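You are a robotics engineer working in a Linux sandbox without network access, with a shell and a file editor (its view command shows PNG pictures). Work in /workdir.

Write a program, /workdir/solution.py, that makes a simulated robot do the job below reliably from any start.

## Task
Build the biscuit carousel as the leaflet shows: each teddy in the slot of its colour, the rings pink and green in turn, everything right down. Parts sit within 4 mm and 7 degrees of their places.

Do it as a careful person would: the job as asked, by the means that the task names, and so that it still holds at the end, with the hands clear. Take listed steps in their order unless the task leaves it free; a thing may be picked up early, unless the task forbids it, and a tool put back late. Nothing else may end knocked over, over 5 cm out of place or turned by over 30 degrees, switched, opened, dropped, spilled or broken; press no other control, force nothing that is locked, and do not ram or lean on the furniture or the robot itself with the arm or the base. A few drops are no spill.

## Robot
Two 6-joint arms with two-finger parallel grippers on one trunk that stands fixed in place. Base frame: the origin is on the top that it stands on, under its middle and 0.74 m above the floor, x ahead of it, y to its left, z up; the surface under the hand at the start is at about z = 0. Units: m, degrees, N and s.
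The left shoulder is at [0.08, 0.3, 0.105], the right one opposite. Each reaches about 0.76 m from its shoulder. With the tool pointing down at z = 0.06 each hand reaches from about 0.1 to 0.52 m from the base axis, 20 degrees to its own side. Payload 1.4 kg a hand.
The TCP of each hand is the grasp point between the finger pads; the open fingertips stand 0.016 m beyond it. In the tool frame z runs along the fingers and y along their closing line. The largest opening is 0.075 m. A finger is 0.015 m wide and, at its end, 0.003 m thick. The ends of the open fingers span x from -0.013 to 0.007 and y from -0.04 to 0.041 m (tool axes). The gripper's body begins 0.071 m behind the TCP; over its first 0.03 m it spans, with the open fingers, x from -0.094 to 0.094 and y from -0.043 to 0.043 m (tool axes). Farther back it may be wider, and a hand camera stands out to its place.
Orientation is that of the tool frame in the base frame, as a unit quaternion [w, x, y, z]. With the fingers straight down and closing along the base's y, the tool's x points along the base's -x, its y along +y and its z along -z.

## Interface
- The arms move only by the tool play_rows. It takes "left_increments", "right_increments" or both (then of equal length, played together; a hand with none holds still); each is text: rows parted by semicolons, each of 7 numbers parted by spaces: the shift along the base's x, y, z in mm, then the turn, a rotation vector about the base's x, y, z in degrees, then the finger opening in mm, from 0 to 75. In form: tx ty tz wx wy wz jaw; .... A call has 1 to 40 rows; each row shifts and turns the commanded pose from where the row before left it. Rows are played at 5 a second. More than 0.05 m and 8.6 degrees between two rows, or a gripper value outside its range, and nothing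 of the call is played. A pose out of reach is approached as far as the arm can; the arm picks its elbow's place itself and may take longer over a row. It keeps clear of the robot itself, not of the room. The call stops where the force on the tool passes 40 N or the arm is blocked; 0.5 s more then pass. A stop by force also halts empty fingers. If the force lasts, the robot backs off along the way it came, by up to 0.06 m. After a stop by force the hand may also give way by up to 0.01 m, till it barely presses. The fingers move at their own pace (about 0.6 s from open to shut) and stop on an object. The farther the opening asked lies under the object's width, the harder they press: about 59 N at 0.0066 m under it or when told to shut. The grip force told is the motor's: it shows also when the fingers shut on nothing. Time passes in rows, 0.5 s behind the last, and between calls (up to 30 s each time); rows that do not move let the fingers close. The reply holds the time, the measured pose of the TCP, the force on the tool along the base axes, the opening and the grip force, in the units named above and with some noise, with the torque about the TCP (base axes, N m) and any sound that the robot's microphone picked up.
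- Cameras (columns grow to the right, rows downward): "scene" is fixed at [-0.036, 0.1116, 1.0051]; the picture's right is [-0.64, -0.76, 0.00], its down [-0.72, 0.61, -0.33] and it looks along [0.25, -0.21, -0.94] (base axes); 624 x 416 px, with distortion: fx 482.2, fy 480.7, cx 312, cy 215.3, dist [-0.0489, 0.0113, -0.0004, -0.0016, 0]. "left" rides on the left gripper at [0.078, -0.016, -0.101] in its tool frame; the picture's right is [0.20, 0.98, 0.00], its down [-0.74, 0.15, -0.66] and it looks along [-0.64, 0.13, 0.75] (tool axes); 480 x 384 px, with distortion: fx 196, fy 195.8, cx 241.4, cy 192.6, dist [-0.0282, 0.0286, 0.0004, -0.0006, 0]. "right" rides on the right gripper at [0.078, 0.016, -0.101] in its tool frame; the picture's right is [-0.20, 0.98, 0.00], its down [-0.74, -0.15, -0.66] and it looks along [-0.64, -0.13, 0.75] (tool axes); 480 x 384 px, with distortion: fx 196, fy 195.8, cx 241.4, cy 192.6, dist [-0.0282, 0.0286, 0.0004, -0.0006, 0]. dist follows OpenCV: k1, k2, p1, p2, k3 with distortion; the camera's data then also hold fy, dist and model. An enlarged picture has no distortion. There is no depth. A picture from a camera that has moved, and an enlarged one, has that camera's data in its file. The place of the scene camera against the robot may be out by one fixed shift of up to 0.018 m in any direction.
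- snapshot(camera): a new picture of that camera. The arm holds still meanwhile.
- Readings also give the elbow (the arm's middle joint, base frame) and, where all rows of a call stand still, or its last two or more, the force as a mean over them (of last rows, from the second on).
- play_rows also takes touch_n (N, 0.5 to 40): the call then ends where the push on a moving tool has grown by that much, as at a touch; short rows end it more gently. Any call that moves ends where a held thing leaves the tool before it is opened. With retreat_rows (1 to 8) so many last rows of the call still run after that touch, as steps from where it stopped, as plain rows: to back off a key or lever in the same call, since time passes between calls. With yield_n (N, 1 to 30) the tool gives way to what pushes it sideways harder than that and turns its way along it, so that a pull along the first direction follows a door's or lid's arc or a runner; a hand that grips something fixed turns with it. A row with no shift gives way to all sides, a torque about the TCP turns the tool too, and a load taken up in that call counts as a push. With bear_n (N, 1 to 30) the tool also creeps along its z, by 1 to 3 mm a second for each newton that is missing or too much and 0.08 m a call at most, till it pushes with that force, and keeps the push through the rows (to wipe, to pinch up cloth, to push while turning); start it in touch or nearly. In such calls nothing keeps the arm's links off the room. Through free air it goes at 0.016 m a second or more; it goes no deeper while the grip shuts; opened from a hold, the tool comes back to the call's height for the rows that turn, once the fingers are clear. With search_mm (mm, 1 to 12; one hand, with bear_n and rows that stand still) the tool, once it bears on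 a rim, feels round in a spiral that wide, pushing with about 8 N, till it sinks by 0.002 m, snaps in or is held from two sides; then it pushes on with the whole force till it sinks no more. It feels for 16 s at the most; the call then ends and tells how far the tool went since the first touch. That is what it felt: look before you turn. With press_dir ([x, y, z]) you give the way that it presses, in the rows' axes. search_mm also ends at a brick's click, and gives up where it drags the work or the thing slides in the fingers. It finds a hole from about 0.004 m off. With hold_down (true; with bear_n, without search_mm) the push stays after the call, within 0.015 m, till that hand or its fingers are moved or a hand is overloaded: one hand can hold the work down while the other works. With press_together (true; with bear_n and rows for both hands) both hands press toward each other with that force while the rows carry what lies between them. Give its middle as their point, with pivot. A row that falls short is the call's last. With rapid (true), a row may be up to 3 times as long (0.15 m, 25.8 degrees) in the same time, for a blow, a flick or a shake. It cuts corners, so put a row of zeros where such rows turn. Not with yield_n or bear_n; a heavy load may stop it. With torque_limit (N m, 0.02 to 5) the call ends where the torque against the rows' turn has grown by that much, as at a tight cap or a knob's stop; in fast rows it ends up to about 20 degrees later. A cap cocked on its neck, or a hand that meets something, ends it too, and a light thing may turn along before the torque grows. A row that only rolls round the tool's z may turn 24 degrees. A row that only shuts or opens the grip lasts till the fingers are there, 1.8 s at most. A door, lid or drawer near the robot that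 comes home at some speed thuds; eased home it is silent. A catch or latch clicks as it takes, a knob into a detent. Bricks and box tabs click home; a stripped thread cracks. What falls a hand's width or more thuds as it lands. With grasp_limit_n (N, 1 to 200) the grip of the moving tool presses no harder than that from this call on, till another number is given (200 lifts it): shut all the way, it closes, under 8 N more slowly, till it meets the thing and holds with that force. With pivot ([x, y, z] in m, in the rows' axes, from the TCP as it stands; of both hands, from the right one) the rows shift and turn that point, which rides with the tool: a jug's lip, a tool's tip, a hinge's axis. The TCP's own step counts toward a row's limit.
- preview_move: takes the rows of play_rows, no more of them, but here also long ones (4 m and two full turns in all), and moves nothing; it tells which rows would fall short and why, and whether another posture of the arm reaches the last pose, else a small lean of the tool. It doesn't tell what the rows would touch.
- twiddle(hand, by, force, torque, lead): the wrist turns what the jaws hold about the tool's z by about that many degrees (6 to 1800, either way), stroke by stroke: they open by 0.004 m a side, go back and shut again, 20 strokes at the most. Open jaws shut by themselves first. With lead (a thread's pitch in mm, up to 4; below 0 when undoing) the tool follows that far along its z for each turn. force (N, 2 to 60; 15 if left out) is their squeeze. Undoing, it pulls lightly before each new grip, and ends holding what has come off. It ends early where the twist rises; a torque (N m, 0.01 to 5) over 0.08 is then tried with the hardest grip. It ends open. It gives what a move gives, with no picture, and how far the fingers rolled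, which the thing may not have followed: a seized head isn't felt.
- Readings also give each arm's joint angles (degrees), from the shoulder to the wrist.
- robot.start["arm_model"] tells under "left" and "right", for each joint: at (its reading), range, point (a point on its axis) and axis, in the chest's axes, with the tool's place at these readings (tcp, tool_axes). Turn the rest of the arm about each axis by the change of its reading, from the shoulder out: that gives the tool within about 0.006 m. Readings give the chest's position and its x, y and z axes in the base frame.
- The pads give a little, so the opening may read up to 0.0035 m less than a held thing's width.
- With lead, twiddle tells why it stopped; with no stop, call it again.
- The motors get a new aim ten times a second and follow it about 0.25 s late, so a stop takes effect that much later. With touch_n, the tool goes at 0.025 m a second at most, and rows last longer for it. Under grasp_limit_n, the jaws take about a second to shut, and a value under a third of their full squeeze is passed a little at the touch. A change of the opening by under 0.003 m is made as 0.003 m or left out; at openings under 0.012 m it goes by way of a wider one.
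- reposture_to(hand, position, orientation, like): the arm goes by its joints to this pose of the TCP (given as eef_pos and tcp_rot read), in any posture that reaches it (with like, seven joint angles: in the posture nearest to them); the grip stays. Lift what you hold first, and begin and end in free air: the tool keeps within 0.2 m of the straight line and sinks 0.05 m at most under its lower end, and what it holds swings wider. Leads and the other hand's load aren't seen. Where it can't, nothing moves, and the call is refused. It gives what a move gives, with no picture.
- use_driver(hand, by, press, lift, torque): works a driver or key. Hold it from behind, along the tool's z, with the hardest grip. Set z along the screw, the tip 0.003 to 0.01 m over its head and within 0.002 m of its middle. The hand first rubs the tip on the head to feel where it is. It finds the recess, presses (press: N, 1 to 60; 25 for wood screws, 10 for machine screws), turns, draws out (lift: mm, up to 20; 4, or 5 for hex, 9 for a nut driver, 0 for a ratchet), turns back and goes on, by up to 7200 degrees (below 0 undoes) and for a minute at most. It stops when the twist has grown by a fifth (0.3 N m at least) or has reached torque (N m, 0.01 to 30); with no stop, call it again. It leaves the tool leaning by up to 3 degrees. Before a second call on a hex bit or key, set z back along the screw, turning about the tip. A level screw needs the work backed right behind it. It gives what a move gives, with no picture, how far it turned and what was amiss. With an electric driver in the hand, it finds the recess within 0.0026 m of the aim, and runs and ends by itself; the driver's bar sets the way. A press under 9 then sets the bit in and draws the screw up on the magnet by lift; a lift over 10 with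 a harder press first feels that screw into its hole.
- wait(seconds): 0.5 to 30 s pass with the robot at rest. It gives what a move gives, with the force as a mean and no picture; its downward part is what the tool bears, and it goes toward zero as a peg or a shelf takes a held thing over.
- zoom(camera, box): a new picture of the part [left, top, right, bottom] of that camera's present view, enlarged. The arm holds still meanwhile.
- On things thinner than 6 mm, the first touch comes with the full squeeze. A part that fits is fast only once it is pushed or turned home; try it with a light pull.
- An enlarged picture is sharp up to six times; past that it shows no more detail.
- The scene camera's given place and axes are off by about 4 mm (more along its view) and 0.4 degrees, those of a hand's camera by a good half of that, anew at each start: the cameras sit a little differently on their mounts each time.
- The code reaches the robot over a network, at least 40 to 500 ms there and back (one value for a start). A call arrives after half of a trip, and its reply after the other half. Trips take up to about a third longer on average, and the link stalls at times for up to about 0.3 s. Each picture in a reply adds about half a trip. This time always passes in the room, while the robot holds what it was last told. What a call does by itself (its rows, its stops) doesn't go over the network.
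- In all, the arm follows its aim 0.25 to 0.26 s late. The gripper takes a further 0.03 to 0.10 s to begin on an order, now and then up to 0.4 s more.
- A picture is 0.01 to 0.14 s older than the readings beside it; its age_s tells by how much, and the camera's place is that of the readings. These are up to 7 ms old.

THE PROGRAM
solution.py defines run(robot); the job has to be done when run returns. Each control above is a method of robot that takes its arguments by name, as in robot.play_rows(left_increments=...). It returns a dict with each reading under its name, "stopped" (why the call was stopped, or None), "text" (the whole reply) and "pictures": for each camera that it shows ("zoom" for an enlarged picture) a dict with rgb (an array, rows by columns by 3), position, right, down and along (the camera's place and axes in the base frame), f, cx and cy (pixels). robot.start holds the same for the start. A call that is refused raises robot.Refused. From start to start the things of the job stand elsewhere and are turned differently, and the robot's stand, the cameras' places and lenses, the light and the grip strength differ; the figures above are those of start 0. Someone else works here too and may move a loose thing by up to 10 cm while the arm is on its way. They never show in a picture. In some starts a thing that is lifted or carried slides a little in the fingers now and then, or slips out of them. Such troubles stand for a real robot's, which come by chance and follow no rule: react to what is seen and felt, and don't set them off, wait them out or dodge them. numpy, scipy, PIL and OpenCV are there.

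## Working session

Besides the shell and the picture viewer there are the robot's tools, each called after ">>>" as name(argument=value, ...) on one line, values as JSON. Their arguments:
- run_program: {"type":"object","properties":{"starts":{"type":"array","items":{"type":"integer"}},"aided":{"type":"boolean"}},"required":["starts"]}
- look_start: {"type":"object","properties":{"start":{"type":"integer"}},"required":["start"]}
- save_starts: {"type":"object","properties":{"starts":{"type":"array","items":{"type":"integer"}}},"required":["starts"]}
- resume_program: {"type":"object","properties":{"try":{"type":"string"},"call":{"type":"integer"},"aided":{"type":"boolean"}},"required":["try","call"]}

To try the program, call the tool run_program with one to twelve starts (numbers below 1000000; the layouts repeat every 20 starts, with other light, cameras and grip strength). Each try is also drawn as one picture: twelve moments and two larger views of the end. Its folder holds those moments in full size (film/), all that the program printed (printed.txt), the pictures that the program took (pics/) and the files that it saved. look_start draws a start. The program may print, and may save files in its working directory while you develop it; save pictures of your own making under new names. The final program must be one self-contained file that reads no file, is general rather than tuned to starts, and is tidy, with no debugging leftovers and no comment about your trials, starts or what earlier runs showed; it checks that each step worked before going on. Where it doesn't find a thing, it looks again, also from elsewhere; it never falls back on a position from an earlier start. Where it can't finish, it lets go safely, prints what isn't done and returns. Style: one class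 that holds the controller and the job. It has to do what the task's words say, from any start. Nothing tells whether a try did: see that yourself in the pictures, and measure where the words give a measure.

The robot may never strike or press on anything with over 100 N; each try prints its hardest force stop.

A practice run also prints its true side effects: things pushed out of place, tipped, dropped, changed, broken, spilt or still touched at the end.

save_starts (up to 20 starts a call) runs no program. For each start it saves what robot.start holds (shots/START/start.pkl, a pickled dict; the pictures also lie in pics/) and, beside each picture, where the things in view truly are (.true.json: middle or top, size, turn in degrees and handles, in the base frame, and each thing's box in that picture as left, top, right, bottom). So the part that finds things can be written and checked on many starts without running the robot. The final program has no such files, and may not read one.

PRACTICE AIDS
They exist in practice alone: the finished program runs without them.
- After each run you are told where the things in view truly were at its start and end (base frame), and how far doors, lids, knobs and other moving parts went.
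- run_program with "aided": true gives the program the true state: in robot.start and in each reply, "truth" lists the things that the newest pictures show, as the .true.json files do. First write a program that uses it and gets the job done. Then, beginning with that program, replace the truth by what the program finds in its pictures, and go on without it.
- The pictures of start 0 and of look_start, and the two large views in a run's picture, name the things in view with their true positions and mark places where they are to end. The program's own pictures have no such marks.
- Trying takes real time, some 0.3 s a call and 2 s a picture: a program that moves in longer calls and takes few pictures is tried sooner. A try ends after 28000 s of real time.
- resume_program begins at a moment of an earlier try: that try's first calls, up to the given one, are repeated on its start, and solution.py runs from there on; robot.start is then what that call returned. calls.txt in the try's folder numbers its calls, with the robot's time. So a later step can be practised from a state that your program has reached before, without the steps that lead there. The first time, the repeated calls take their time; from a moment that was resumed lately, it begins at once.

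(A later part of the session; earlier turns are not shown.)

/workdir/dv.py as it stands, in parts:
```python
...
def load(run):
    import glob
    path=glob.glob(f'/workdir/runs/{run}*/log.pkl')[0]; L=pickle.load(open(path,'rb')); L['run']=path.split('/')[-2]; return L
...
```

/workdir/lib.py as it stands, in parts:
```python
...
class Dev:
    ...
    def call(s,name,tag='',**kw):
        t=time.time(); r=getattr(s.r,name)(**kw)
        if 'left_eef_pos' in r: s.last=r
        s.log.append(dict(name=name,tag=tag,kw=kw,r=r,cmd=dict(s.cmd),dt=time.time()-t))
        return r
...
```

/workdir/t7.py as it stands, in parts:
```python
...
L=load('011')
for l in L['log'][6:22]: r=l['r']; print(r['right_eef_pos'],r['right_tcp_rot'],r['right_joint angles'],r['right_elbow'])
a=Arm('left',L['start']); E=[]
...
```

>>> run_program(starts=[55,56,57,58,59,61,62,63,66,69,73,74], aided=true)

```text
start 55: the program ran to its end; ended at 1483 s after 759 calls; force stops 0; side effects: none; picture: runs/045_start55/film.png
truly, at the start (base frame, m): carousel base middle [0.385, -0.067, 0.065], turned -94.0 degrees; carousel teddy middle [0.401, 0.175, 0.042], turned -90.0 degrees; striped sugar pole middle [0.466, 0.301, 0.067], turned -90.0 degrees; meringue middle [0.254, -0.223, 0.017], turned -90.0 degrees; carousel teddy middle [0.401, 0.295, 0.042], turned -90.0 degrees; striped sugar pole middle [0.466, 0.253, 0.067], turned -90.0 degrees; meringue middle [0.254, -0.273, 0.017], turned -90.0 degrees; carousel teddy middle [0.401, 0.115, 0.042], turned -90.0 degrees; striped sugar pole middle [0.466, 0.205, 0.067], turned -90.0 degrees; meringue middle [0.254, -0.323, 0.017], turned -90.0 degrees; carousel teddy middle [0.401, 0.235, 0.042], turned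 -90.0 degrees; striped sugar pole middle [0.466, 0.157, 0.067], turned -90.0 degrees; ring biscuit middle [0.291, 0.367, 0.008], turned -36.0 degrees; ring biscuit middle [0.331, 0.205, 0.016], turned -90.0 degrees; ring biscuit middle [0.331, 0.123, 0.016], turned -90.0 degrees; ring biscuit middle [0.131, 0.147, 0.008], turned 180.0 degrees
truly, at the end (base frame, m): carousel base middle [0.385, -0.066, 0.065], turned -94.0 degrees; carousel teddy middle [0.327, -0.063, 0.047], turned -94.0 degrees; striped sugar pole middle [0.427, -0.109, 0.067], turned -136.0 degrees; meringue middle [0.426, -0.022, 0.129], turned -134.0 degrees; carousel teddy middle [0.381, -0.125, 0.047], turned -4.0 degrees; striped sugar pole middle [0.342, -0.108, 0.067], turned -127.0 degrees; meringue middle [0.341, -0.026, 0.129], turned -178.0 degrees; carousel teddy middle [0.443, -0.07, 0.047], turned -95.0 degrees; striped sugar pole middle [0.428, -0.025, 0.067], turned -127.0 degrees; meringue middle [0.344, -0.11, 0.129], turned -26.0 degrees; carousel teddy middle [0.388, -0.008, 0.047], turned -3.0 degrees; striped sugar pole middle [0.343, -0.024, 0.067], turned -125.0 degrees; meringue middle [0.429, -0.106, 0.129], turned -14.0 degrees; ring biscuit middle [0.386, -0.066, 0.1], turned -174.0 degrees; ring biscuit middle [0.386, -0.067, 0.084], turned -138.0 degrees; ring biscuit middle [0.384, -0.066, 0.036], turned -139.0 degrees
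placed 19 retries 1 real 2563

start 56: the program ran to its end; ended at 1239 s after 724 calls; force stops 0; side effects: none; picture: runs/045_start56/film.png
truly, at the start (base frame, m): carousel base middle [0.325, -0.01, 0.065], turned -95.0 degrees; carousel teddy middle [0.351, 0.225, 0.042], turned -90.0 degrees; striped sugar pole middle [0.416, 0.351, 0.067], turned -90.0 degrees; meringue middle [0.228, -0.175, 0.017], turned -90.0 degrees; carousel teddy middle [0.351, 0.345, 0.042], turned -90.0 degrees; striped sugar pole middle [0.416, 0.303, 0.067], turned -90.0 degrees; meringue middle [0.228, -0.225, 0.017], turned -90.0 degrees; carousel teddy middle [0.351, 0.165, 0.042], turned -90.0 degrees; striped sugar pole middle [0.416, 0.255, 0.067], turned -90.0 degrees; meringue middle [0.228, -0.275, 0.017], turned -90.0 degrees; carousel teddy middle [0.351, 0.285, 0.042], turned -90.0 degrees; striped sugar pole middle [0.416, 0.207, 0.067], turned -90.0 degrees; meringue middle [0.228, -0.325, 0.017], turned -90.0 degrees; ring biscuit middle [0.241, 0.366, 0.016], turned 135.0 degrees; ring biscuit middle [0.281, 0.255, 0.016], turned -90.0 degrees; ring biscuit middle [0.281, 0.173, 0.016], turned -90.0 degrees
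truly, at the end (base frame, m): carousel base middle [0.324, -0.009, 0.065], turned -95.0 degrees; carousel teddy middle [0.266, -0.005, 0.047], turned -94.0 degrees; striped sugar pole middle [0.285, 0.036, 0.067], turned -142.0 degrees; meringue middle [0.37, 0.028, 0.129], turned -141.0 degrees; carousel teddy middle [0.318, -0.067, 0.047], turned 175.0 degrees; striped sugar pole middle [0.369, 0.029, 0.067], turned -150.0 degrees; meringue middle [0.362, -0.055, 0.129], turned -69.0 degrees; carousel teddy middle [0.382, -0.014, 0.047], turned -94.0 degrees; striped sugar pole middle [0.363, -0.055, 0.067], turned -129.0 degrees; meringue middle [0.287, 0.037, 0.129], turned -69.0 degrees; carousel teddy middle [0.328, 0.049, 0.047], turned -4.0 degrees; striped sugar pole middle [0.278, -0.048, 0.067], turned -120.0 degrees; meringue middle [0.277, -0.047, 0.129], turned -99.0 degrees; carousel roof middle [0.324, -0.009, 0.133], turned -96.0 degrees; heart topper middle [0.322, -0.007, 0.172], turned -98.0 degrees; lined tin middle [0.316, -0.25, 0.005], turned -90.0 degrees
placed 19 retries 0 real 2310

start 57: the program ran to its end; ended at 1718 s after 932 calls; force stops 0; side effects: none; picture: runs/045_start57/film.png
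truly, at the start (base frame, m): carousel base middle [0.372, -0.251, 0.065], turned -88.0 degrees; carousel teddy middle [0.401, -0.025, 0.042], turned -90.0 degrees; striped sugar pole middle [0.466, 0.101, 0.067], turned -90.0 degrees; meringue middle [0.278, -0.425, 0.017], turned -90.0 degrees; carousel teddy middle [0.401, 0.095, 0.042], turned -90.0 degrees; striped sugar pole middle [0.466, 0.053, 0.067], turned -90.0 degrees; meringue middle [0.278, -0.475, 0.017], turned -90.0 degrees; carousel teddy middle [0.401, -0.085, 0.042], turned -90.0 degrees; striped sugar pole middle [0.466, 0.005, 0.067], turned -90.0 degrees; meringue middle [0.278, -0.525, 0.017], turned -90.0 degrees; carousel teddy middle [0.401, 0.035, 0.042], turned -90.0 degrees; striped sugar pole middle [0.466, -0.043, 0.067], turned -90.0 degrees; meringue middle [0.278, -0.575, 0.017], turned -90.0 degrees; ring biscuit middle [0.308, 0.134, 0.015], turned -60.0 degrees; ring biscuit middle [0.331, 0.005, 0.016], turned -90.0 degrees; ring biscuit middle [0.337, -0.107, 0.016], turned 93.0 degrees
truly, at the end (base frame, m): carousel base middle [0.371, -0.251, 0.065], turned -88.0 degrees; carousel teddy middle [0.312, -0.253, 0.047], turned -88.0 degrees; striped sugar pole middle [0.33, -0.294, 0.067], turned -136.0 degrees; meringue middle [0.331, -0.207, 0.129], turned -64.0 degrees; carousel teddy middle [0.373, -0.308, 0.047], turned -176.0 degrees; striped sugar pole middle [0.414, -0.208, 0.067], turned -97.0 degrees; meringue middle [0.329, -0.292, 0.129], turned -17.0 degrees; meringue middle [0.415, -0.21, 0.129], turned -1.0 degrees; carousel teddy middle [0.368, -0.192, 0.047], turned -178.0 degrees; meringue middle [0.413, -0.295, 0.129], turned -32.0 degrees; carousel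 roof middle [0.372, -0.251, 0.133], turned -91.0 degrees; heart topper middle [0.436, -0.158, 0.008], turned -146.0 degrees; lined tin middle [0.366, -0.5, 0.005], turned -90.0 degrees; carousel leaflet middle [0.621, -0.28, 0.133], turned -91.0 degrees
placed 18 retries 9 real 2816

start 58: the program ran to its end; ended at 1307 s after 737 calls; force stops 0; side effects: none; picture: runs/045_start58/film.png
truly, at the start (base frame, m): carousel base middle [0.338, -0.058, 0.065], turned -85.0 degrees; carousel teddy middle [0.4, 0.176, 0.042], turned -88.0 degrees; striped sugar pole middle [0.46, 0.304, 0.067], turned -88.0 degrees; meringue middle [0.278, -0.225, 0.017], turned -90.0 degrees; carousel teddy middle [0.395, 0.295, 0.042], turned -88.0 degrees; striped sugar pole middle [0.462, 0.256, 0.067], turned -88.0 degrees; meringue middle [0.278, -0.275, 0.017], turned -90.0 degrees; carousel teddy middle [0.402, 0.116, 0.042], turned -88.0 degrees; striped sugar pole middle [0.464, 0.208, 0.067], turned -88.0 degrees; meringue middle [0.278, -0.325, 0.017], turned -90.0 degrees; carousel teddy middle [0.398, 0.235, 0.042], turned -88.0 degrees; striped sugar pole middle [0.466, 0.16, 0.067], turned -88.0 degrees; meringue middle [0.278, -0.375, 0.017], turned -90.0 degrees; ring biscuit middle [0.28, 0.369, 0.008], turned 81.0 degrees; ring biscuit middle [0.329, 0.203, 0.016], turned -88.0 degrees; ring biscuit middle [0.288, 0.104, 0.016], turned -131.0 degrees
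truly, at the end (base frame, m): carousel base middle [0.337, -0.058, 0.065], turned -85.0 degrees; carousel teddy middle [0.28, -0.064, 0.047], turned -85.0 degrees; striped sugar pole middle [0.29, -0.023, 0.067], turned -151.0 degrees; meringue middle [0.371, -0.009, 0.129], turned -138.0 degrees; carousel teddy middle [0.342, -0.116, 0.047], turned -174.0 degrees; striped sugar pole middle [0.386, -0.094, 0.067], turned -117.0 degrees; meringue middle [0.305, -0.109, 0.129], turned 14.0 degrees; carousel teddy middle [0.395, -0.053, 0.047], turned -85.0 degrees; striped sugar pole middle [0.373, -0.01, 0.067], turned -115.0 degrees; meringue middle [0.29, -0.026, 0.129], turned -64.0 degrees; carousel teddy middle [0.331, 0.0, 0.047], turned -175.0 degrees; striped sugar pole middle [0.302, -0.107, 0.067], turned -114.0 degrees; meringue middle [0.388, -0.092, 0.129], turned -26.0 degrees; ring biscuit middle [0.337, -0.059, 0.1], turned 16.0 degrees; ring biscuit middle [0.337, -0.059, 0.052], turned -142.0 degrees; carousel roof middle [0.338, -0.059, 0.133], turned -78.0 degrees
placed 19 retries 0 real 2505

start 59: the program ran to its end; ended at 2061 s after 877 calls; force stops 0; side effects: none; picture: runs/045_start59/film.png
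truly, at the start (base frame, m): carousel base middle [0.356, -0.257, 0.065], turned -86.0 degrees; carousel teddy middle [0.401, -0.025, 0.042], turned -90.0 degrees; striped sugar pole middle [0.466, 0.101, 0.067], turned -90.0 degrees; meringue middle [0.278, -0.425, 0.017], turned -90.0 degrees; carousel teddy middle [0.401, 0.095, 0.042], turned -90.0 degrees; striped sugar pole middle [0.466, 0.053, 0.067], turned -90.0 degrees; meringue middle [0.278, -0.475, 0.017], turned -90.0 degrees; carousel teddy middle [0.401, -0.085, 0.042], turned -90.0 degrees; striped sugar pole middle [0.466, 0.005, 0.067], turned -90.0 degrees; meringue middle [0.278, -0.525, 0.017], turned -90.0 degrees; carousel teddy middle [0.401, 0.035, 0.042], turned -90.0 degrees; striped sugar pole middle [0.466, -0.043, 0.067], turned -90.0 degrees; meringue middle [0.278, -0.575, 0.017], turned -90.0 degrees; ring biscuit middle [0.314, 0.116, 0.016], turned 12.0 degrees; ring biscuit middle [0.331, 0.005, 0.016], turned -90.0 degrees; ring biscuit middle [0.298, -0.107, 0.016], turned -161.0 degrees
truly, at the end (base frame, m): carousel base middle [0.355, -0.257, 0.065], turned -86.0 degrees; carousel teddy middle [0.297, -0.261, 0.047], turned -85.0 degrees; striped sugar pole middle [0.31, -0.218, 0.067], turned -113.0 degrees; meringue middle [0.312, -0.217, 0.129], turned -59.0 degrees; carousel teddy middle [0.359, -0.315, 0.047], turned -175.0 degrees; striped sugar pole middle [0.315, -0.302, 0.067], turned -123.0 degrees; meringue middle [0.315, -0.301, 0.129], turned -11.0 degrees; meringue middle [0.396, -0.21, 0.129], turned 21.0 degrees; meringue middle [0.4, -0.297, 0.129], turned -29.0 degrees; ring biscuit middle [0.355, -0.257, 0.036], turned -46.0 degrees; carousel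 roof middle [0.356, -0.257, 0.133], turned -88.0 degrees; heart topper middle [0.408, -0.253, 0.12], turned -172.0 degrees; lined tin middle [0.366, -0.5, 0.005], turned -90.0 degrees; carousel leaflet middle [0.612, -0.248, 0.133], turned -89.0 degrees
placed 18 retries 8 real 3276

start 61: the program ran to its end; ended at 1864 s after 893 calls; force stops 0; side effects: none; picture: runs/045_start61/film.png
truly, at the start (base frame, m): carousel base middle [0.368, -0.104, 0.065], turned -92.0 degrees; carousel teddy middle [0.401, 0.125, 0.042], turned -90.0 degrees; striped sugar pole middle [0.466, 0.251, 0.067], turned -90.0 degrees; meringue middle [0.268, -0.263, 0.017], turned -94.0 degrees; carousel teddy middle [0.401, 0.245, 0.042], turned -90.0 degrees; striped sugar pole middle [0.466, 0.203, 0.067], turned -90.0 degrees; meringue middle [0.264, -0.313, 0.017], turned -94.0 degrees; carousel teddy middle [0.401, 0.065, 0.042], turned -90.0 degrees; striped sugar pole middle [0.466, 0.155, 0.067], turned -90.0 degrees; meringue middle [0.26, -0.363, 0.017], turned -94.0 degrees; carousel teddy middle [0.401, 0.185, 0.042], turned -90.0 degrees; striped sugar pole middle [0.466, 0.107, 0.067], turned -90.0 degrees; ring biscuit middle [0.295, 0.272, 0.016], turned 142.0 degrees; ring biscuit middle [0.331, 0.155, 0.016], turned -90.0 degrees; ring biscuit middle [0.331, 0.073, 0.016], turned -90.0 degrees; ring biscuit middle [0.174, 0.253, 0.008], turned 7.0 degrees
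truly, at the end (base frame, m): carousel base middle [0.367, -0.104, 0.065], turned -92.0 degrees; carousel teddy middle [0.309, -0.102, 0.047], turned -91.0 degrees; striped sugar pole middle [0.411, -0.063, 0.067], turned -131.0 degrees; meringue middle [0.326, -0.061, 0.129], turned -171.0 degrees; carousel teddy middle [0.365, -0.162, 0.047], turned -2.0 degrees; striped sugar pole middle [0.326, -0.06, 0.067], turned -123.0 degrees; meringue middle [0.324, -0.144, 0.129], turned -67.0 degrees; carousel teddy middle [0.425, -0.105, 0.047], turned -92.0 degrees; striped sugar pole middle [0.323, -0.145, 0.067], turned -117.0 degrees; meringue middle [0.407, -0.147, 0.129], turned -97.0 degrees; carousel teddy middle [0.369, -0.046, 0.047], turned -2.0 degrees; striped sugar pole middle [0.408, -0.147, 0.067], turned -96.0 degrees; meringue middle [0.413, -0.062, 0.13], turned 38.0 degrees; ring biscuit middle [0.367, -0.103, 0.1], turned 170.0 degrees; ring biscuit middle [0.366, -0.105, 0.052], turned -136.0 degrees; carousel roof middle [0.366, -0.104, 0.133], turned -92.0 degrees
placed 18 retries 9 real 2982

start 62: the program ran to its end; ended at 461 s after 223 calls; force stops 0; side effects: none; picture: runs/045_start62/film.png
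truly, at the start (base frame, m): carousel base middle [0.352, -0.26, 0.065], turned -92.0 degrees; carousel teddy middle [0.401, -0.034, 0.042], turned -91.0 degrees; striped sugar pole middle [0.468, 0.091, 0.067], turned -91.0 degrees; meringue middle [0.243, -0.431, 0.017], turned -89.0 degrees; carousel teddy middle [0.403, 0.086, 0.042], turned -91.0 degrees; striped sugar pole middle [0.467, 0.043, 0.067], turned -91.0 degrees; meringue middle [0.244, -0.481, 0.017], turned -89.0 degrees; carousel teddy middle [0.401, -0.094, 0.042], turned -91.0 degrees; striped sugar pole middle [0.467, -0.005, 0.067], turned -91.0 degrees; meringue middle [0.245, -0.531, 0.017], turned -89.0 degrees; carousel teddy middle [0.402, 0.026, 0.042], turned -91.0 degrees; striped sugar pole middle [0.466, -0.053, 0.067], turned -91.0 degrees; meringue middle [0.246, -0.581, 0.017], turned -89.0 degrees; ring biscuit middle [0.342, 0.089, 0.016], turned -10.0 degrees; ring biscuit middle [0.332, -0.003, 0.016], turned -91.0 degrees; ring biscuit middle [0.311, -0.104, 0.016], turned -86.0 degrees
truly, at the end (base frame, m): carousel base middle [0.233, -0.227, 0.065], turned -92.0 degrees; carousel teddy middle [0.401, -0.034, 0.042], turned -91.0 degrees; striped sugar pole middle [0.468, 0.091, 0.067], turned -91.0 degrees; carousel teddy middle [0.403, 0.086, 0.042], turned -91.0 degrees; striped sugar pole middle [0.467, 0.043, 0.067], turned -91.0 degrees; meringue middle [0.244, -0.481, 0.017], turned -89.0 degrees; carousel teddy middle [0.401, -0.094, 0.042], turned -91.0 degrees; striped sugar pole middle [0.467, -0.005, 0.067], turned -91.0 degrees; meringue middle [0.245, -0.531, 0.017], turned -89.0 degrees; carousel teddy middle [0.402, 0.026, 0.042], turned -91.0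 degrees; striped sugar pole middle [0.466, -0.053, 0.067], turned -91.0 degrees; meringue middle [0.246, -0.581, 0.017], turned -89.0 degrees; ring biscuit middle [0.342, 0.09, 0.016], turned -10.0 degrees; ring biscuit middle [0.332, -0.003, 0.016], turned -91.0 degrees; ring biscuit middle [0.31, -0.103, 0.016], turned -87.0 degrees; ring biscuit middle [0.184, 0.08, 0.008], turned 101.0 degrees
placed 0 retries 8 real 744

start 63: the program ran to its end; ended at 1309 s after 741 calls; force stops 0; side effects: none; picture: runs/045_start63/film.png
truly, at the start (base frame, m): carousel base middle [0.301, -0.105, 0.065], turned -84.0 degrees; carousel teddy middle [0.348, 0.131, 0.042], turned -89.0 degrees; striped sugar pole middle [0.412, 0.257, 0.067], turned -89.0 degrees; meringue middle [0.22, -0.271, 0.017], turned -90.0 degrees; carousel teddy middle [0.347, 0.251, 0.042], turned -89.0 degrees; striped sugar pole middle [0.412, 0.209, 0.067], turned -89.0 degrees; meringue middle [0.22, -0.321, 0.017], turned -90.0 degrees; carousel teddy middle [0.348, 0.071, 0.042], turned -89.0 degrees; striped sugar pole middle [0.412, 0.161, 0.067], turned -89.0 degrees; meringue middle [0.22, -0.371, 0.017], turned -90.0 degrees; carousel teddy middle [0.347, 0.191, 0.042], turned -89.0 degrees; striped sugar pole middle [0.413, 0.113, 0.067], turned -89.0 degrees; ring biscuit middle [0.291, 0.27, 0.016], turned -26.0 degrees; ring biscuit middle [0.277, 0.16, 0.016], turned -89.0 degrees; ring biscuit middle [0.261, 0.045, 0.016], turned -7.0 degrees; ring biscuit middle [0.188, 0.207, 0.016], turned -46.0 degrees
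truly, at the end (base frame, m): carousel base middle [0.3, -0.105, 0.065], turned -84.0 degrees; carousel teddy middle [0.243, -0.112, 0.047], turned -83.0 degrees; striped sugar pole middle [0.349, -0.14, 0.067], turned -140.0 degrees; meringue middle [0.268, -0.156, 0.129], turned -138.0 degrees; carousel teddy middle [0.307, -0.163, 0.047], turned -173.0 degrees; striped sugar pole middle [0.335, -0.058, 0.067], turned -132.0 degrees; meringue middle [0.251, -0.073, 0.129], turned -140.0 degrees; carousel teddy middle [0.359, -0.099, 0.047], turned -84.0 degrees; striped sugar pole middle [0.265, -0.154, 0.067], turned -125.0 degrees; meringue middle [0.333, -0.057, 0.129], turned 42.0 degrees; carousel teddy middle [0.295, -0.048, 0.047], turned 6.0 degrees; striped sugar pole middle [0.252, -0.07, 0.067], turned -114.0 degrees; meringue middle [0.351, -0.138, 0.129], turned -2.0 degrees; ring biscuit middle [0.301, -0.104, 0.068], turned -78.0 degrees; carousel roof middle [0.301, -0.106, 0.133], turned -78.0 degrees; heart topper middle [0.302, -0.104, 0.172], turned -76.0 degrees
placed 19 retries 1 real 2284

start 66: the program ran to its end; ended at 1198 s after 744 calls; force stops 0; side effects: none; picture: runs/045_start66/film.png
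truly, at the start (base frame, m): carousel base middle [0.358, -0.052, 0.065], turned -95.0 degrees; carousel teddy middle [0.401, 0.175, 0.042], turned -90.0 degrees; striped sugar pole middle [0.466, 0.301, 0.067], turned -90.0 degrees; meringue middle [0.267, -0.222, 0.017], turned -93.0 degrees; carousel teddy middle [0.401, 0.295, 0.042], turned -90.0 degrees; striped sugar pole middle [0.466, 0.253, 0.067], turned -90.0 degrees; meringue middle [0.265, -0.272, 0.017], turned -93.0 degrees; carousel teddy middle [0.401, 0.115, 0.042], turned -90.0 degrees; striped sugar pole middle [0.466, 0.205, 0.067], turned -90.0 degrees; meringue middle [0.262, -0.322, 0.017], turned -93.0 degrees; carousel teddy middle [0.401, 0.235, 0.042], turned -90.0 degrees; striped sugar pole middle [0.466, 0.157, 0.067], turned -90.0 degrees; ring biscuit middle [0.331, 0.287, 0.016], turned -90.0 degrees; ring biscuit middle [0.331, 0.205, 0.016], turned -90.0 degrees; ring biscuit middle [0.333, 0.101, 0.016], turned 30.0 degrees; ring biscuit middle [0.268, 0.246, 0.016], turned -90.0 degrees
truly, at the end (base frame, m): carousel base middle [0.357, -0.051, 0.065], turned -95.0 degrees; carousel teddy middle [0.299, -0.046, 0.047], turned -95.0 degrees; striped sugar pole middle [0.403, -0.013, 0.067], turned -138.0 degrees; meringue middle [0.402, -0.013, 0.129], turned -128.0 degrees; carousel teddy middle [0.352, -0.109, 0.047], turned 175.0 degrees; striped sugar pole middle [0.396, -0.098, 0.067], turned -140.0 degrees; meringue middle [0.319, -0.005, 0.129], turned -70.0 degrees; carousel teddy middle [0.415, -0.056, 0.047], turned -96.0 degrees; striped sugar pole middle [0.318, -0.006, 0.067], turned -126.0 degrees; meringue middle [0.312, -0.091, 0.129], turned -53.0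 degrees; carousel teddy middle [0.361, 0.006, 0.047], turned -5.0 degrees; striped sugar pole middle [0.311, -0.09, 0.067], turned -123.0 degrees; meringue middle [0.396, -0.097, 0.129], turned -24.0 degrees; ring biscuit middle [0.356, -0.052, 0.068], turned -140.0 degrees; ring biscuit middle [0.356, -0.052, 0.052], turned -140.0 degrees; ring biscuit middle [0.357, -0.052, 0.036], turned -18.0 degrees
placed 19 retries 1 real 2259

start 69: the program ran to its end; ended at 2039 s after 905 calls; force stops 0; side effects: none; picture: runs/045_start69/film.png
truly, at the start (base frame, m): carousel base middle [0.283, -0.158, 0.065], turned -84.0 degrees; carousel teddy middle [0.351, 0.075, 0.042], turned -90.0 degrees; striped sugar pole middle [0.416, 0.201, 0.067], turned -90.0 degrees; meringue middle [0.217, -0.332, 0.017], turned -87.0 degrees; carousel teddy middle [0.351, 0.195, 0.042], turned -90.0 degrees; striped sugar pole middle [0.416, 0.153, 0.067], turned -90.0 degrees; carousel teddy middle [0.351, 0.015, 0.042], turned -90.0 degrees; striped sugar pole middle [0.416, 0.105, 0.067], turned -90.0 degrees; meringue middle [0.222, -0.432, 0.017], turned -87.0 degrees; carousel teddy middle [0.351, 0.135, 0.042], turned -90.0 degrees; striped sugar pole middle [0.416, 0.057, 0.067], turned -90.0 degrees; meringue middle [0.224, -0.482, 0.017], turned -87.0 degrees; ring biscuit middle [0.281, 0.187, 0.016], turned -90.0 degrees; ring biscuit middle [0.281, 0.105, 0.016], turned -90.0 degrees; ring biscuit middle [0.281, 0.023, 0.016], turned -90.0 degrees; ring biscuit middle [0.201, 0.142, 0.016], turned 29.0 degrees
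truly, at the end (base frame, m): carousel base middle [0.283, -0.16, 0.065], turned -84.0 degrees; carousel teddy middle [0.226, -0.166, 0.047], turned -84.0 degrees; striped sugar pole middle [0.322, -0.114, 0.067], turned -116.0 degrees; meringue middle [0.239, -0.121, 0.129], turned -169.0 degrees; carousel teddy middle [0.29, -0.218, 0.047], turned 6.0 degrees; striped sugar pole middle [0.245, -0.206, 0.067], turned -114.0 degrees; meringue middle [0.244, -0.204, 0.129], turned 6.0 degrees; striped sugar pole middle [0.237, -0.122, 0.067], turned -137.0 degrees; meringue middle [0.323, -0.117, 0.129], turned 22.0 degrees; carousel teddy middle [0.277, -0.102, 0.047], turned 6.0 degrees; striped sugar pole middle [0.329, -0.199, 0.067], turned -91.0 degrees; meringue middle [0.277, -0.217, 0.124], turned 167.0 degrees; carousel roof middle [0.283, -0.161, 0.133], turned 3.0 degrees; heart topper middle [0.211, -0.116, 0.12], turned 16.0 degrees; lined tin middle [0.309, -0.403, 0.005], turned -87.0 degrees; peg board middle [0.316, 0.105, 0.012], turned -90.0 degrees
placed 18 retries 9 real 3467

start 73: the program ran to its end; ended at 1569 s after 783 calls; force stops 0; side effects: none; picture: runs/045_start73/film.png
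truly, at the start (base frame, m): carousel base middle [0.313, -0.108, 0.065], turned -91.0 degrees; carousel teddy middle [0.351, 0.125, 0.042], turned -90.0 degrees; striped sugar pole middle [0.416, 0.251, 0.067], turned -90.0 degrees; meringue middle [0.206, -0.272, 0.017], turned -87.0 degrees; carousel teddy middle [0.351, 0.245, 0.042], turned -90.0 degrees; striped sugar pole middle [0.416, 0.203, 0.067], turned -90.0 degrees; meringue middle [0.208, -0.322, 0.017], turned -87.0 degrees; carousel teddy middle [0.351, 0.065, 0.042], turned -90.0 degrees; striped sugar pole middle [0.416, 0.155, 0.067], turned -90.0 degrees; carousel teddy middle [0.351, 0.185, 0.042], turned -90.0 degrees; striped sugar pole middle [0.416, 0.107, 0.067], turned -90.0 degrees; meringue middle [0.213, -0.422, 0.017], turned -87.0 degrees; ring biscuit middle [0.263, 0.325, 0.008], turned -78.0 degrees; ring biscuit middle [0.281, 0.155, 0.016], turned -90.0 degrees; ring biscuit middle [0.293, 0.039, 0.016], turned -113.0 degrees; ring biscuit middle [0.15, 0.225, 0.008], turned -117.0 degrees
truly, at the end (base frame, m): carousel base middle [0.311, -0.107, 0.065], turned -91.0 degrees; carousel teddy middle [0.253, -0.107, 0.047], turned -91.0 degrees; striped sugar pole middle [0.356, -0.067, 0.067], turned -139.0 degrees; meringue middle [0.266, -0.144, 0.129], turned -20.0 degrees; carousel teddy middle [0.311, -0.165, 0.047], turned -1.0 degrees; striped sugar pole middle [0.351, -0.152, 0.067], turned -131.0 degrees; meringue middle [0.275, -0.061, 0.129], turned -47.0 degrees; carousel teddy middle [0.369, -0.109, 0.047], turned -92.0 degrees; striped sugar pole middle [0.272, -0.063, 0.067], turned -124.0 degrees; meringue middle [0.35, -0.153, 0.129], turned -18.0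 degrees; carousel teddy middle [0.312, -0.049, 0.047], turned -1.0 degrees; striped sugar pole middle [0.267, -0.147, 0.067], turned -103.0 degrees; meringue middle [0.358, -0.07, 0.129], turned 13.0 degrees; ring biscuit middle [0.31, -0.108, 0.1], turned 127.0 degrees; ring biscuit middle [0.312, -0.108, 0.052], turned -150.0 degrees; carousel roof middle [0.312, -0.107, 0.133], turned -6.0 degrees
placed 19 retries 1 real 2729

start 74: the program ran to its end; ended at 1252 s after 736 calls; force stops 0; side effects: none; picture: runs/045_start74/film.png
truly, at the start (base frame, m): carousel base middle [0.35, -0.05, 0.065], turned -85.0 degrees; carousel teddy middle [0.401, 0.175, 0.042], turned -90.0 degrees; striped sugar pole middle [0.466, 0.301, 0.067], turned -90.0 degrees; meringue middle [0.266, -0.222, 0.017], turned -92.0 degrees; carousel teddy middle [0.401, 0.295, 0.042], turned -90.0 degrees; striped sugar pole middle [0.466, 0.253, 0.067], turned -90.0 degrees; meringue middle [0.264, -0.272, 0.017], turned -92.0 degrees; carousel teddy middle [0.401, 0.115, 0.042], turned -90.0 degrees; striped sugar pole middle [0.466, 0.205, 0.067], turned -90.0 degrees; meringue middle [0.262, -0.322, 0.017], turned -92.0 degrees; carousel teddy middle [0.401, 0.235, 0.042], turned -90.0 degrees; striped sugar pole middle [0.466, 0.157, 0.067], turned -90.0 degrees; ring biscuit middle [0.283, 0.328, 0.016], turned 112.0 degrees; ring biscuit middle [0.331, 0.205, 0.016], turned -90.0 degrees; ring biscuit middle [0.331, 0.123, 0.016], turned -90.0 degrees; ring biscuit middle [0.241, 0.247, 0.016], turned -55.0 degrees
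truly, at the end (base frame, m): carousel base middle [0.35, -0.05, 0.065], turned -86.0 degrees; carousel teddy middle [0.292, -0.055, 0.047], turned -86.0 degrees; striped sugar pole middle [0.386, -0.004, 0.067], turned -131.0 degrees; meringue middle [0.384, -0.003, 0.129], turned -142.0 degrees; carousel teddy middle [0.354, -0.108, 0.047], turned -176.0 degrees; striped sugar pole middle [0.398, -0.087, 0.067], turned -144.0 degrees; meringue middle [0.316, -0.099, 0.129], turned 21.0 degrees; carousel teddy middle [0.408, -0.045, 0.047], turned -86.0 degrees; striped sugar pole middle [0.313, -0.098, 0.067], turned -111.0 degrees; meringue middle [0.301, -0.016, 0.129], turned -69.0 degrees; carousel teddy middle [0.345, 0.008, 0.047], turned -176.0 degrees; striped sugar pole middle [0.303, -0.013, 0.067], turned -126.0 degrees; meringue middle [0.4, -0.085, 0.129], turned -10.0 degrees; ring biscuit middle [0.35, -0.051, 0.1], turned 58.0 degrees; ring biscuit middle [0.35, -0.051, 0.052], turned -146.0 degrees; ring biscuit middle [0.35, -0.05, 0.068], turned -146.0 degrees
placed 19 retries 1 real 2268
```

```bash
cd /workdir; grep -n "MENU\|DROP\|Trying\|Stopping\|Error\|FAILED\|Not in\|SOUND\|MOVEBASE" runs/045_start*/dev.txt | cut -c15-175 | sed 's/dev.txt://' | uniq -f1 | head -c 7000
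```

```text
55/1:[0 t0] MENU 2 {'meringue': 3}
55/334:[568 t1158] MOVEBASE [-7.  -2.8  1.  -2.5  2.7 -0.4] TRUE [385. -66.  65.] yaw -94.0 tilt 0
55/337:[572 t1162] MOVEBASE [ 5.3  3.7 -1.1 -0.2  0.5  3.2] TRUE [385. -66.  65.] yaw -94.0 tilt 0
55/389:[677 t1330] DROP meringue share 0.35 [ 257. -324.  120.] base [385. -65.   0.]
55/390:   SOUND heard: thud
55/391:Trying again: forced drop.
56/1:[0 t0] MENU 11 {}
56/359:[599 t1045] MOVEBASE [-4.7  4.  -0.   1.9  1.9  0.1] TRUE [324.  -9.  65.] yaw -95.0 tilt 0
56/370:[631 t1100] MOVEBASE [ 3.7 -4.  -1.1 -0.   0.1 -0.5] TRUE [324.  -9.  65.] yaw -95.0 tilt 0
57/1:[0 t0] MENU 0 {'heart': 0}
57/44:Trying again: the green ring is not where it was.
57/394:[677 t1206] MOVEBASE [-5.7 -0.9  0.1 -1.2  2.3 -0.2] TRUE [ 371. -251.   65.] yaw -88.0 tilt 0
57/408:[711 t1253] MOVEBASE [ 5.1 -0.3 -1.3 -0.2 -0.1 -3.9] TRUE [ 371. -251.   65.] yaw -88.0 tilt 0
57/415:[717 t1259] MOVEBASE [ 4.3  5.4 -0.1  1.9 -2.4  0.9] TRUE [ 371. -251.   65.] yaw -88.0 tilt 0
57/426:[747 t1300] MOVEBASE [-2.7 -4.6 -1.2  0.1 -0.  -3.3] TRUE [ 371. -251.   65.] yaw -88.0 tilt 0
57/446:[773 t1336] DROP heart share 0.63 [ 404. -133.  184.] base [ 374. -251.    0.]
57/447:   SOUND heard: thud
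57/448:Trying again: forced drop.
57/453:Trying again: no arm can bring a pink heart to its seat.
57/474:Trying again: the right arm stopped: stopped in row 1 (right hand): the held thing left the tool; the commanded pose is now the measured one.
57/483:Trying again: the pink heart is not in the fingers.
57/511:Trying again: no arm can bring a pink heart to its seat.
57/516:[930 t1716] FAILED pink heart the pink heart could not be placed
57/517:Not in place: pink heart.
58/1:[0 t0] MENU 9 {}
58/364:[585 t1075] MOVEBASE [-6.3  2.5 -0.1  1.7  2.7  0.6] TRUE [337. -58.  65.] yaw -85.0 tilt 0
58/367:[589 t1079] MOVEBASE [ 4.  -2.7 -1.5 -0.1  0.4  5.5] TRUE [337. -58.  65.] yaw -85.0 tilt 0
58/387:[625 t1134] MOVEBASE [-5.3 -3.  -0.2 -2.   3.1  0.2] TRUE [337. -58.  65.] yaw -85.0 tilt 0
58/390:[629 t1138] MOVEBASE [ 5.3  3.3 -1.6 -0.   0.4  0.2] TRUE [337. -58.  65.] yaw -85.0 tilt 0
59/1:[0 t0] MENU 10 {'heart': 0}
59/399:[679 t1452] DROP heart share 0.87 [ 369. -244.  202.] base [ 356. -257.    0.]
59/400:Trying again: forced drop.
59/413:Trying again: no arm can bring a pink heart to its seat.
59/478:[875 t2058] FAILED pink heart the pink heart could not be placed
59/479:Not in place: pink heart.
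61/1:[0 t0] MENU 6 {'heart': 0}
61/352:Trying again: the pale meringue is not where it was.
61/420:[720 t1369] DROP heart share 0.55 [372. -54. 213.] base [ 368. -104.    0.]
61/421:Trying again: forced drop.
61/432:Trying again: there is no clear way for the right arm.
61/434:Trying again: no arm can bring a pink heart to its seat.
61/480:Trying again: the left arm cannot reach where it should go.
61/491:Trying again: the left arm did not get where it was sent.
61/493:Trying again: no arm can bring a pink heart to its seat.
61/495:[891 t1861] FAILED pink heart the pink heart could not be placed
61/496:Not in place: pink heart.
62/1:[0 t0] MENU 7 {}
62/22:Trying again: the right arm did not get where it was sent.
62/30:Trying again: the base is not where it was.
62/32:Trying again: the base is not to be found.
62/44:[211 t440] FAILED pink ring the pink ring could not be placed
62/45:Stopping: the pink ring could not be placed.
62/53:Not in place: pink ring, green ring, pink ring, green ring, pink ring, purple teddy, yellow teddy, pink teddy, green teddy, red pole, red pole, red
63/1:[0 t0] MENU 3 {}
63/88:Trying again: there is no clear way for the right arm.
63/370:[626 t1143] MOVEBASE [-4.9 -2.4 -0.3 -1.6  2.   4.2] TRUE [ 300. -105.   65.] yaw -84.0 tilt 0
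63/392:[665 t1198] MOVEBASE [ 4.7  4.5 -0.9  0.7 -0.5  1. ] TRUE [ 300. -105.   65.] yaw -84.0 tilt 0
63/413:[705 t1252] MOVEBASE [ 2.6 -5.1 -0.3 -1.1 -1.4 -0.3] TRUE [ 300. -105.   65.] yaw -84.0 tilt 0
66/1:[0 t0] MENU 5 {}
66/328:Trying again: the pink roof does not sit in its seat.
66/388:[624 t1022] MOVEBASE [-4.7  2.5 -0.3  1.5  2.1  0.2] TRUE [357. -52.  65.] yaw -95.0 tilt 0
66/402:[660 t1076] MOVEBASE [ 4.6 -2.1 -1.7  0.  -0.   0.4] TRUE [357. -51.  65.] yaw -95.0 tilt 0
66/431:[707 t1135] MOVEBASE [ 3.2  4.   0.4  2.1 -2.1 -0.5] TRUE [357. -51.  65.] yaw -95.0 tilt 0
66/434:[711 t1139] MOVEBASE [-4.4 -5.  -0.6 -0.2  0.3 -0.1] TRUE [357. -51.  65.] yaw -95.0 tilt 0
69/1:[0 t0] MENU 4 {'heart': 0}
69/19:Trying again: the pink ring is not where it was.
69/353:[620 t1284] MOVEBASE [-1.4  1.3 -1.3 -0.   0.2  6.1] TRUE [ 283. -157.   65.] yaw -84.0 tilt 0
69/408:[724 t1457] MOVEBASE [ 4.1 -5.8 -0.  -2.3 -1.8 -4. ] TRUE [ 283. -157.   65.] yaw -84.0 tilt 0
69/411:[728 t1462] MOVEBASE [-2.5  4.4 -0.9  0.   0.   3.5] TRUE [ 283. -157.   65.] yaw -84.0 tilt 0
69/420:[743 t1494] DROP heart share 0.86 [ 287. -156.  218.] base [ 285. -158.    0.]
69/421:Trying again: forced drop.
69/438:   SOUND heard: thud
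69/460:Trying again: the right arm cannot reach where it should go.
69/462:Trying again: no arm can bring a pink heart to its seat.
69/484:Trying again: there is no clear way for the right arm.
69/490:Trying again: time cap.
69/496:[903 t2037] FAILED pink heart the pink heart could not be placed
69/497:Not in place: pink heart.
73/1:[0 t0] MENU 1 {}
73/130:Trying again: the pink ring is not where it was.
73/366:[633 t1328] MOVEBASE [-1.8  2.3 -2.3 -0.   0.4 -5.2] TRUE [ 311. -107.   65.] yaw -91.0 tilt 0
73/405:[702 t1434] MOVEBASE [ 6.7 -4.4  0.2 -1.9 -3.  -0.7] TRUE [ 311. -107.   65.] yaw -91.0 tilt 0
73/408:[706 t1439] MOVEBASE [-4.6  3.7 -0.8  0.2 -0.2  0.5] TRUE [ 311. -107.   65.] yaw -91.0 tilt 0
74/1:[0 t0] MENU 8 {'meringue': 3}
74/386:[655 t1114] DROP meringue share 0.40 [ 310. -216.  134.] base [350. -51.   0.]
74/387:   SOUND heard: thud
74/388:Trying again: forced drop.
74/407:[701 t1190] MOVEBASE [ 1.1 -1.1 -1.5 -0.2  0.   5.7] TRUE [350. -50.  65.] yaw -86.0 tilt 0
```

```bash
cd /workdir; grep -v "^     [gT]" runs/045_start62/dev.txt | cut -c1-230 | head -c 7000
```

```text
[0 t0] MENU 7 {}
[48 t163] CAL [ 352.  -261.1    0.     0.     0.    -2.6] TRUE [ 352. -260.   65.] yaw -92.0 tilt 0 
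   [ 0.1  0.5 -0.1  2.4  0.4 -1.2] (array([13.,  3.,  1.]), array([0.99, 1.  , 0.99])) 
   [ 0.2  0.4  0.2 -0.   1.2 -0.8] (array([ 5.,  1., -1.]), array([1.02, 1.  , 0.97]))
[48 t163] checkpoint
[60 t169] stock v19 teddy 0.75 0.86 [403. -94.] e3; teddy 0.76 0.84 [404.  27.] e3; teddy 0.82 0.89 [404. -33.] e4; teddy 0.67 0.82 [405.  89.] e4; ring 0.9 1.0 [343.  90.] e1; ring 0.9 0.99 [333.  -3.] e1; pole 0.79 0.85 [471.  4
[66 t181] stock v30 roof 0.93 0.93 [ 369. -504.] e999; meringue 1.0 1.0 [ 243. -481.] e1; meringue 0.92 0.93 [ 244. -580.] e3; meringue 0.85 0.97 [ 244. -531.] e1;
[70 t188] stock v35 ring 0.8 0.97 [223. -63.] e99; ring 0.72 0.98 [ 310. -106.] e2;
[73 t192] stock v38 meringue 0.94 1.0 [ 241. -431.] e2;
[75 t197] stock v40
[78 t204] stock v41
[80 t209] stock v42
[84 t215] stock v43 NO ring 0.82 0.32 [188.  89.] e153; NO ring 0.53 0.51 [183.  74.] e161;
[87 t226] stock v46
[90 t238] stock v47
[93 t252] stock v48
[95 t254] stock v49
[97 t258] stock v50
[99 t265] stock v51
[99 t265] checkpoint
[99 t265] PLAN pink ring right cost 14 tilt 45 width 41 short 8 posts 3
Trying again: the right arm did not get where it was sent.
[102 t283] RECOVER [('left', 'None', 0.0, 74.9), ('right', 'None', 0.0, 53.8)]
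[107 t298] PLAN pink ring right cost 14 tilt 45 width 41 short 8 posts 3
[111 t317]  locate v52 ring like 0.88 [ 310.3 -103.5   15.2] moved [ 0.6  2.5 -1.4  0.5 -0.1 -0. ] TRUE [ 311. -104.   16.] yaw -86.0 tilt 0
[113 t320]  locate v53 ring like 0.87 [ 311.2 -104.3   15.6] moved [ 0.9 -0.8  0.4 -0.   0.1 -0. ] TRUE [ 311. -104.   16.] yaw -86.0 tilt 0
[116 t323]  locate v54 ring like 0.83 [ 311.1 -104.2   15.7] moved [-0.1  0.1  0.1 -0.1 -0.3  0. ] TRUE [ 311. -104.   16.] yaw -86.0 tilt 0
[121 t330]  held width 41.0 force 11.4 steps 1
[125 t335]  sight v55 ring 0.88/269 0.02/271; part [-0.7  0.2  0.2 -0.1  0.3  0.2] base None TRUE [ 346. -262.  150.] yaw -89.0 tilt 1
Trying again: the base is not where it was.
[125 t335] RECOVER [('left', 'None', 0.1, 74.9), ('right', 'pink ring', 8.2, 41.0)]
Trying again: the base is not to be found.
[139 t357] RECOVER [('left', 'None', 0.1, 74.9), ('right', 'pink ring', 8.3, 41.0)]
Trying again: the base is not to be found.
[153 t373] RECOVER [('left', 'None', 0.0, 74.9), ('right', 'pink ring', 8.6, 41.0)]
Trying again: the base is not to be found.
[167 t389] RECOVER [('left', 'None', 0.1, 74.9), ('right', 'pink ring', 7.7, 41.0)]
Trying again: the base is not to be found.
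[181 t404] RECOVER [('left', 'None', 0.0, 74.9), ('right', 'pink ring', 8.1, 41.0)]
Trying again: the base is not to be found.
[195 t421] RECOVER [('left', 'None', 0.0, 74.9), ('right', 'pink ring', 7.7, 41.0)]
Trying again: the base is not to be found.
[209 t438] RECOVER [('left', 'None', 0.0, 74.9), ('right', 'pink ring', 8.2, 41.0)]
[211 t440] FAILED pink ring the pink ring could not be placed
Stopping: the pink ring could not be placed.
Not in place: pink ring, green ring, pink ring, green ring, pink ring, purple teddy, yellow teddy, pink teddy, green teddy, red pole, red pole, red pole, red pole, pink roof, pale meringue, pale meringue, pale meringue, pale merin
[223 t461] real 744 s
```

```bash
cd /workdir; python3 - <<'EOF'
import pickle,numpy as np
from carousel import *
L=pickle.load(open('runs/045_start62/log.pkl','rb'))
last=None
for i,e in enumerate(L['log']):
    t=[x for x in e['r'].get('truth') or [] if 'base' in x['name']]
    if t and (last is None or np.abs(np.array(t[0]['centre'])-last).max()>0.002): print(i+1,e['name'],e['r'].get('time_s'),t[0]['centre'],t[0]['yaw']); last=np.array(t[0]['centre'])
for i in range(96,112):
    e=L['log'][i]; r=e['r']
    if e['name']!='zoom': print(i+1,[k for k in e['kw'] if 'incr' in k],len(list(e['kw'].values())[0].split(';')),r['time_s'],r['right_eef_pos'],r['right_force'],r['left_eef_pos'],r['stopped'], r['text'][:100].replace('\n','|') if i in(100,101) else '')
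    else: print(i+1,'zoom',e['kw'])
for m in L['moves']:
    if 98<m['n']<108: print(m['n'],m['arm'],len(m['path']),np.degrees(m['q0']).round(),np.degrees(m['path'][-1]).round(1),np.degrees(m['q']).round(1))
EOF
```

```text
1 play_rows 1.6 [0.352, -0.26, 0.065] -92.0
102 play_rows 282.8 [0.241, -0.228, 0.065] -91.0
105 play_rows 285.7 [0.236, -0.227, 0.065] -92.0
107 play_rows 298.3 [0.233, -0.227, 0.065] -92.0
97 zoom {'camera': 'right', 'box': [105, 0, 393, 230]}
98 ['left_increments'] 28 264.8 [0.3566, -0.6171, 0.2146] [-1.4, 1.7, -1.9] [0.2967, 0.3666, 0.1908] None 
99 zoom {'camera': 'left', 'box': [89, 0, 377, 230]}
100 ['left_increments'] 25 275.4 [0.3566, -0.6178, 0.2148] [-1.0, 1.1, -1.3] [0.366, -0.0499, 0.2648] None 
101 ['right_increments'] 1 276.5 [0.3579, -0.6193, 0.2151] [-2.6, 2.6, -1.9] [0.366, -0.0499, 0.2649] None time_s: 276.5|left_eef_pos: [0.366, -0.0499, 0.2649]|left_tcp_rot: [0.357, 0.628, 0.608, -0.327]|lef
102 ['right_increments'] 27 282.8 [0.3164, -0.1106, 0.0824] [3.3, -1.5, 0.9] [0.3659, -0.0503, 0.2652] None time_s: 282.8|left_eef_pos: [0.3659, -0.0503, 0.2652]|left_tcp_rot: [0.357, 0.629, 0.608, -0.328]|le
103 ['left_increments'] 1 283.5 [0.3163, -0.1105, 0.0824] [2.6, 0.0, 1.1] [0.3659, -0.0503, 0.2653] None 
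104 ['right_increments'] 1 284.3 [0.3161, -0.1104, 0.0824] [3.2, -1.3, 1.7] [0.3659, -0.0504, 0.2653] None 
105 ['right_increments'] 4 285.7 [0.3114, -0.1119, 0.0996] [2.3, 1.0, -1.6] [0.3658, -0.0502, 0.2654] None 
106 ['left_increments'] 28 292.1 [0.3113, -0.1117, 0.1006] [0.4, 0.2, -1.8] [0.2356, 0.4081, 0.257] None 
107 ['right_increments'] 27 298.3 [0.2315, -0.4024, 0.2548] [-0.3, -0.3, -1.0] [0.2356, 0.4082, 0.2569] None 
108 ['left_increments'] 29 309.5 [0.2314, -0.4025, 0.2552] [0.5, -0.8, -0.1] [0.3684, -0.0491, 0.2658] None 
109 ['right_increments'] 1 310.6 [0.2311, -0.4029, 0.2552] [0.9, 0.4, -0.7] [0.3678, -0.0494, 0.2658] None 
110 ['right_increments'] 26 316.7 [0.2941, -0.1044, 0.072] [0.6, -0.9, 1.2] [0.3677, -0.0497, 0.2662] None 
111 zoom {'camera': 'right', 'box': [143, 65, 294, 186]}
112 ['right_increments'] 10 319.7 [0.2953, -0.1008, 0.0705] [0.1, -0.9, 0.4] [0.3677, -0.0499, 0.2663] None 
100 left 25 [ 15. -37. 124.  47.  -0.   2.] [-37.7  14.8  69.9  49.6  41.3  36.6] [-37.8  15.   69.7  49.9  40.9  36.3]
102 right 27 [-47.  24.  57.  70.  -1.  -2.] [ 25.6 -13.3 135.2  21.7 -31.1 -33.3] [ 25.2 -13.6 134.9  20.5 -30.4 -35.2]
105 right 4 [ 25. -14. 135.  20. -30. -35.] [ 24.9 -15.  131.2  25.5 -30.3 -34.9] [ 25.  -15.2 131.8  26.  -31.1 -35.1]
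106 left 28 [-38.  15.  70.  50.  41.  36.] [ 30.6 -30.2 100.5  72.1  -0.3   2. ] [ 30.9 -30.8 100.3  72.6  -0.3   2.3]
107 right 27 [ 25. -15. 132.  26. -31. -35.] [-29.8 -27.9  98.8  73.8  -0.3   0.8] [-34.1 -30.2  99.7  74.9  -4.1  -0.7]
```

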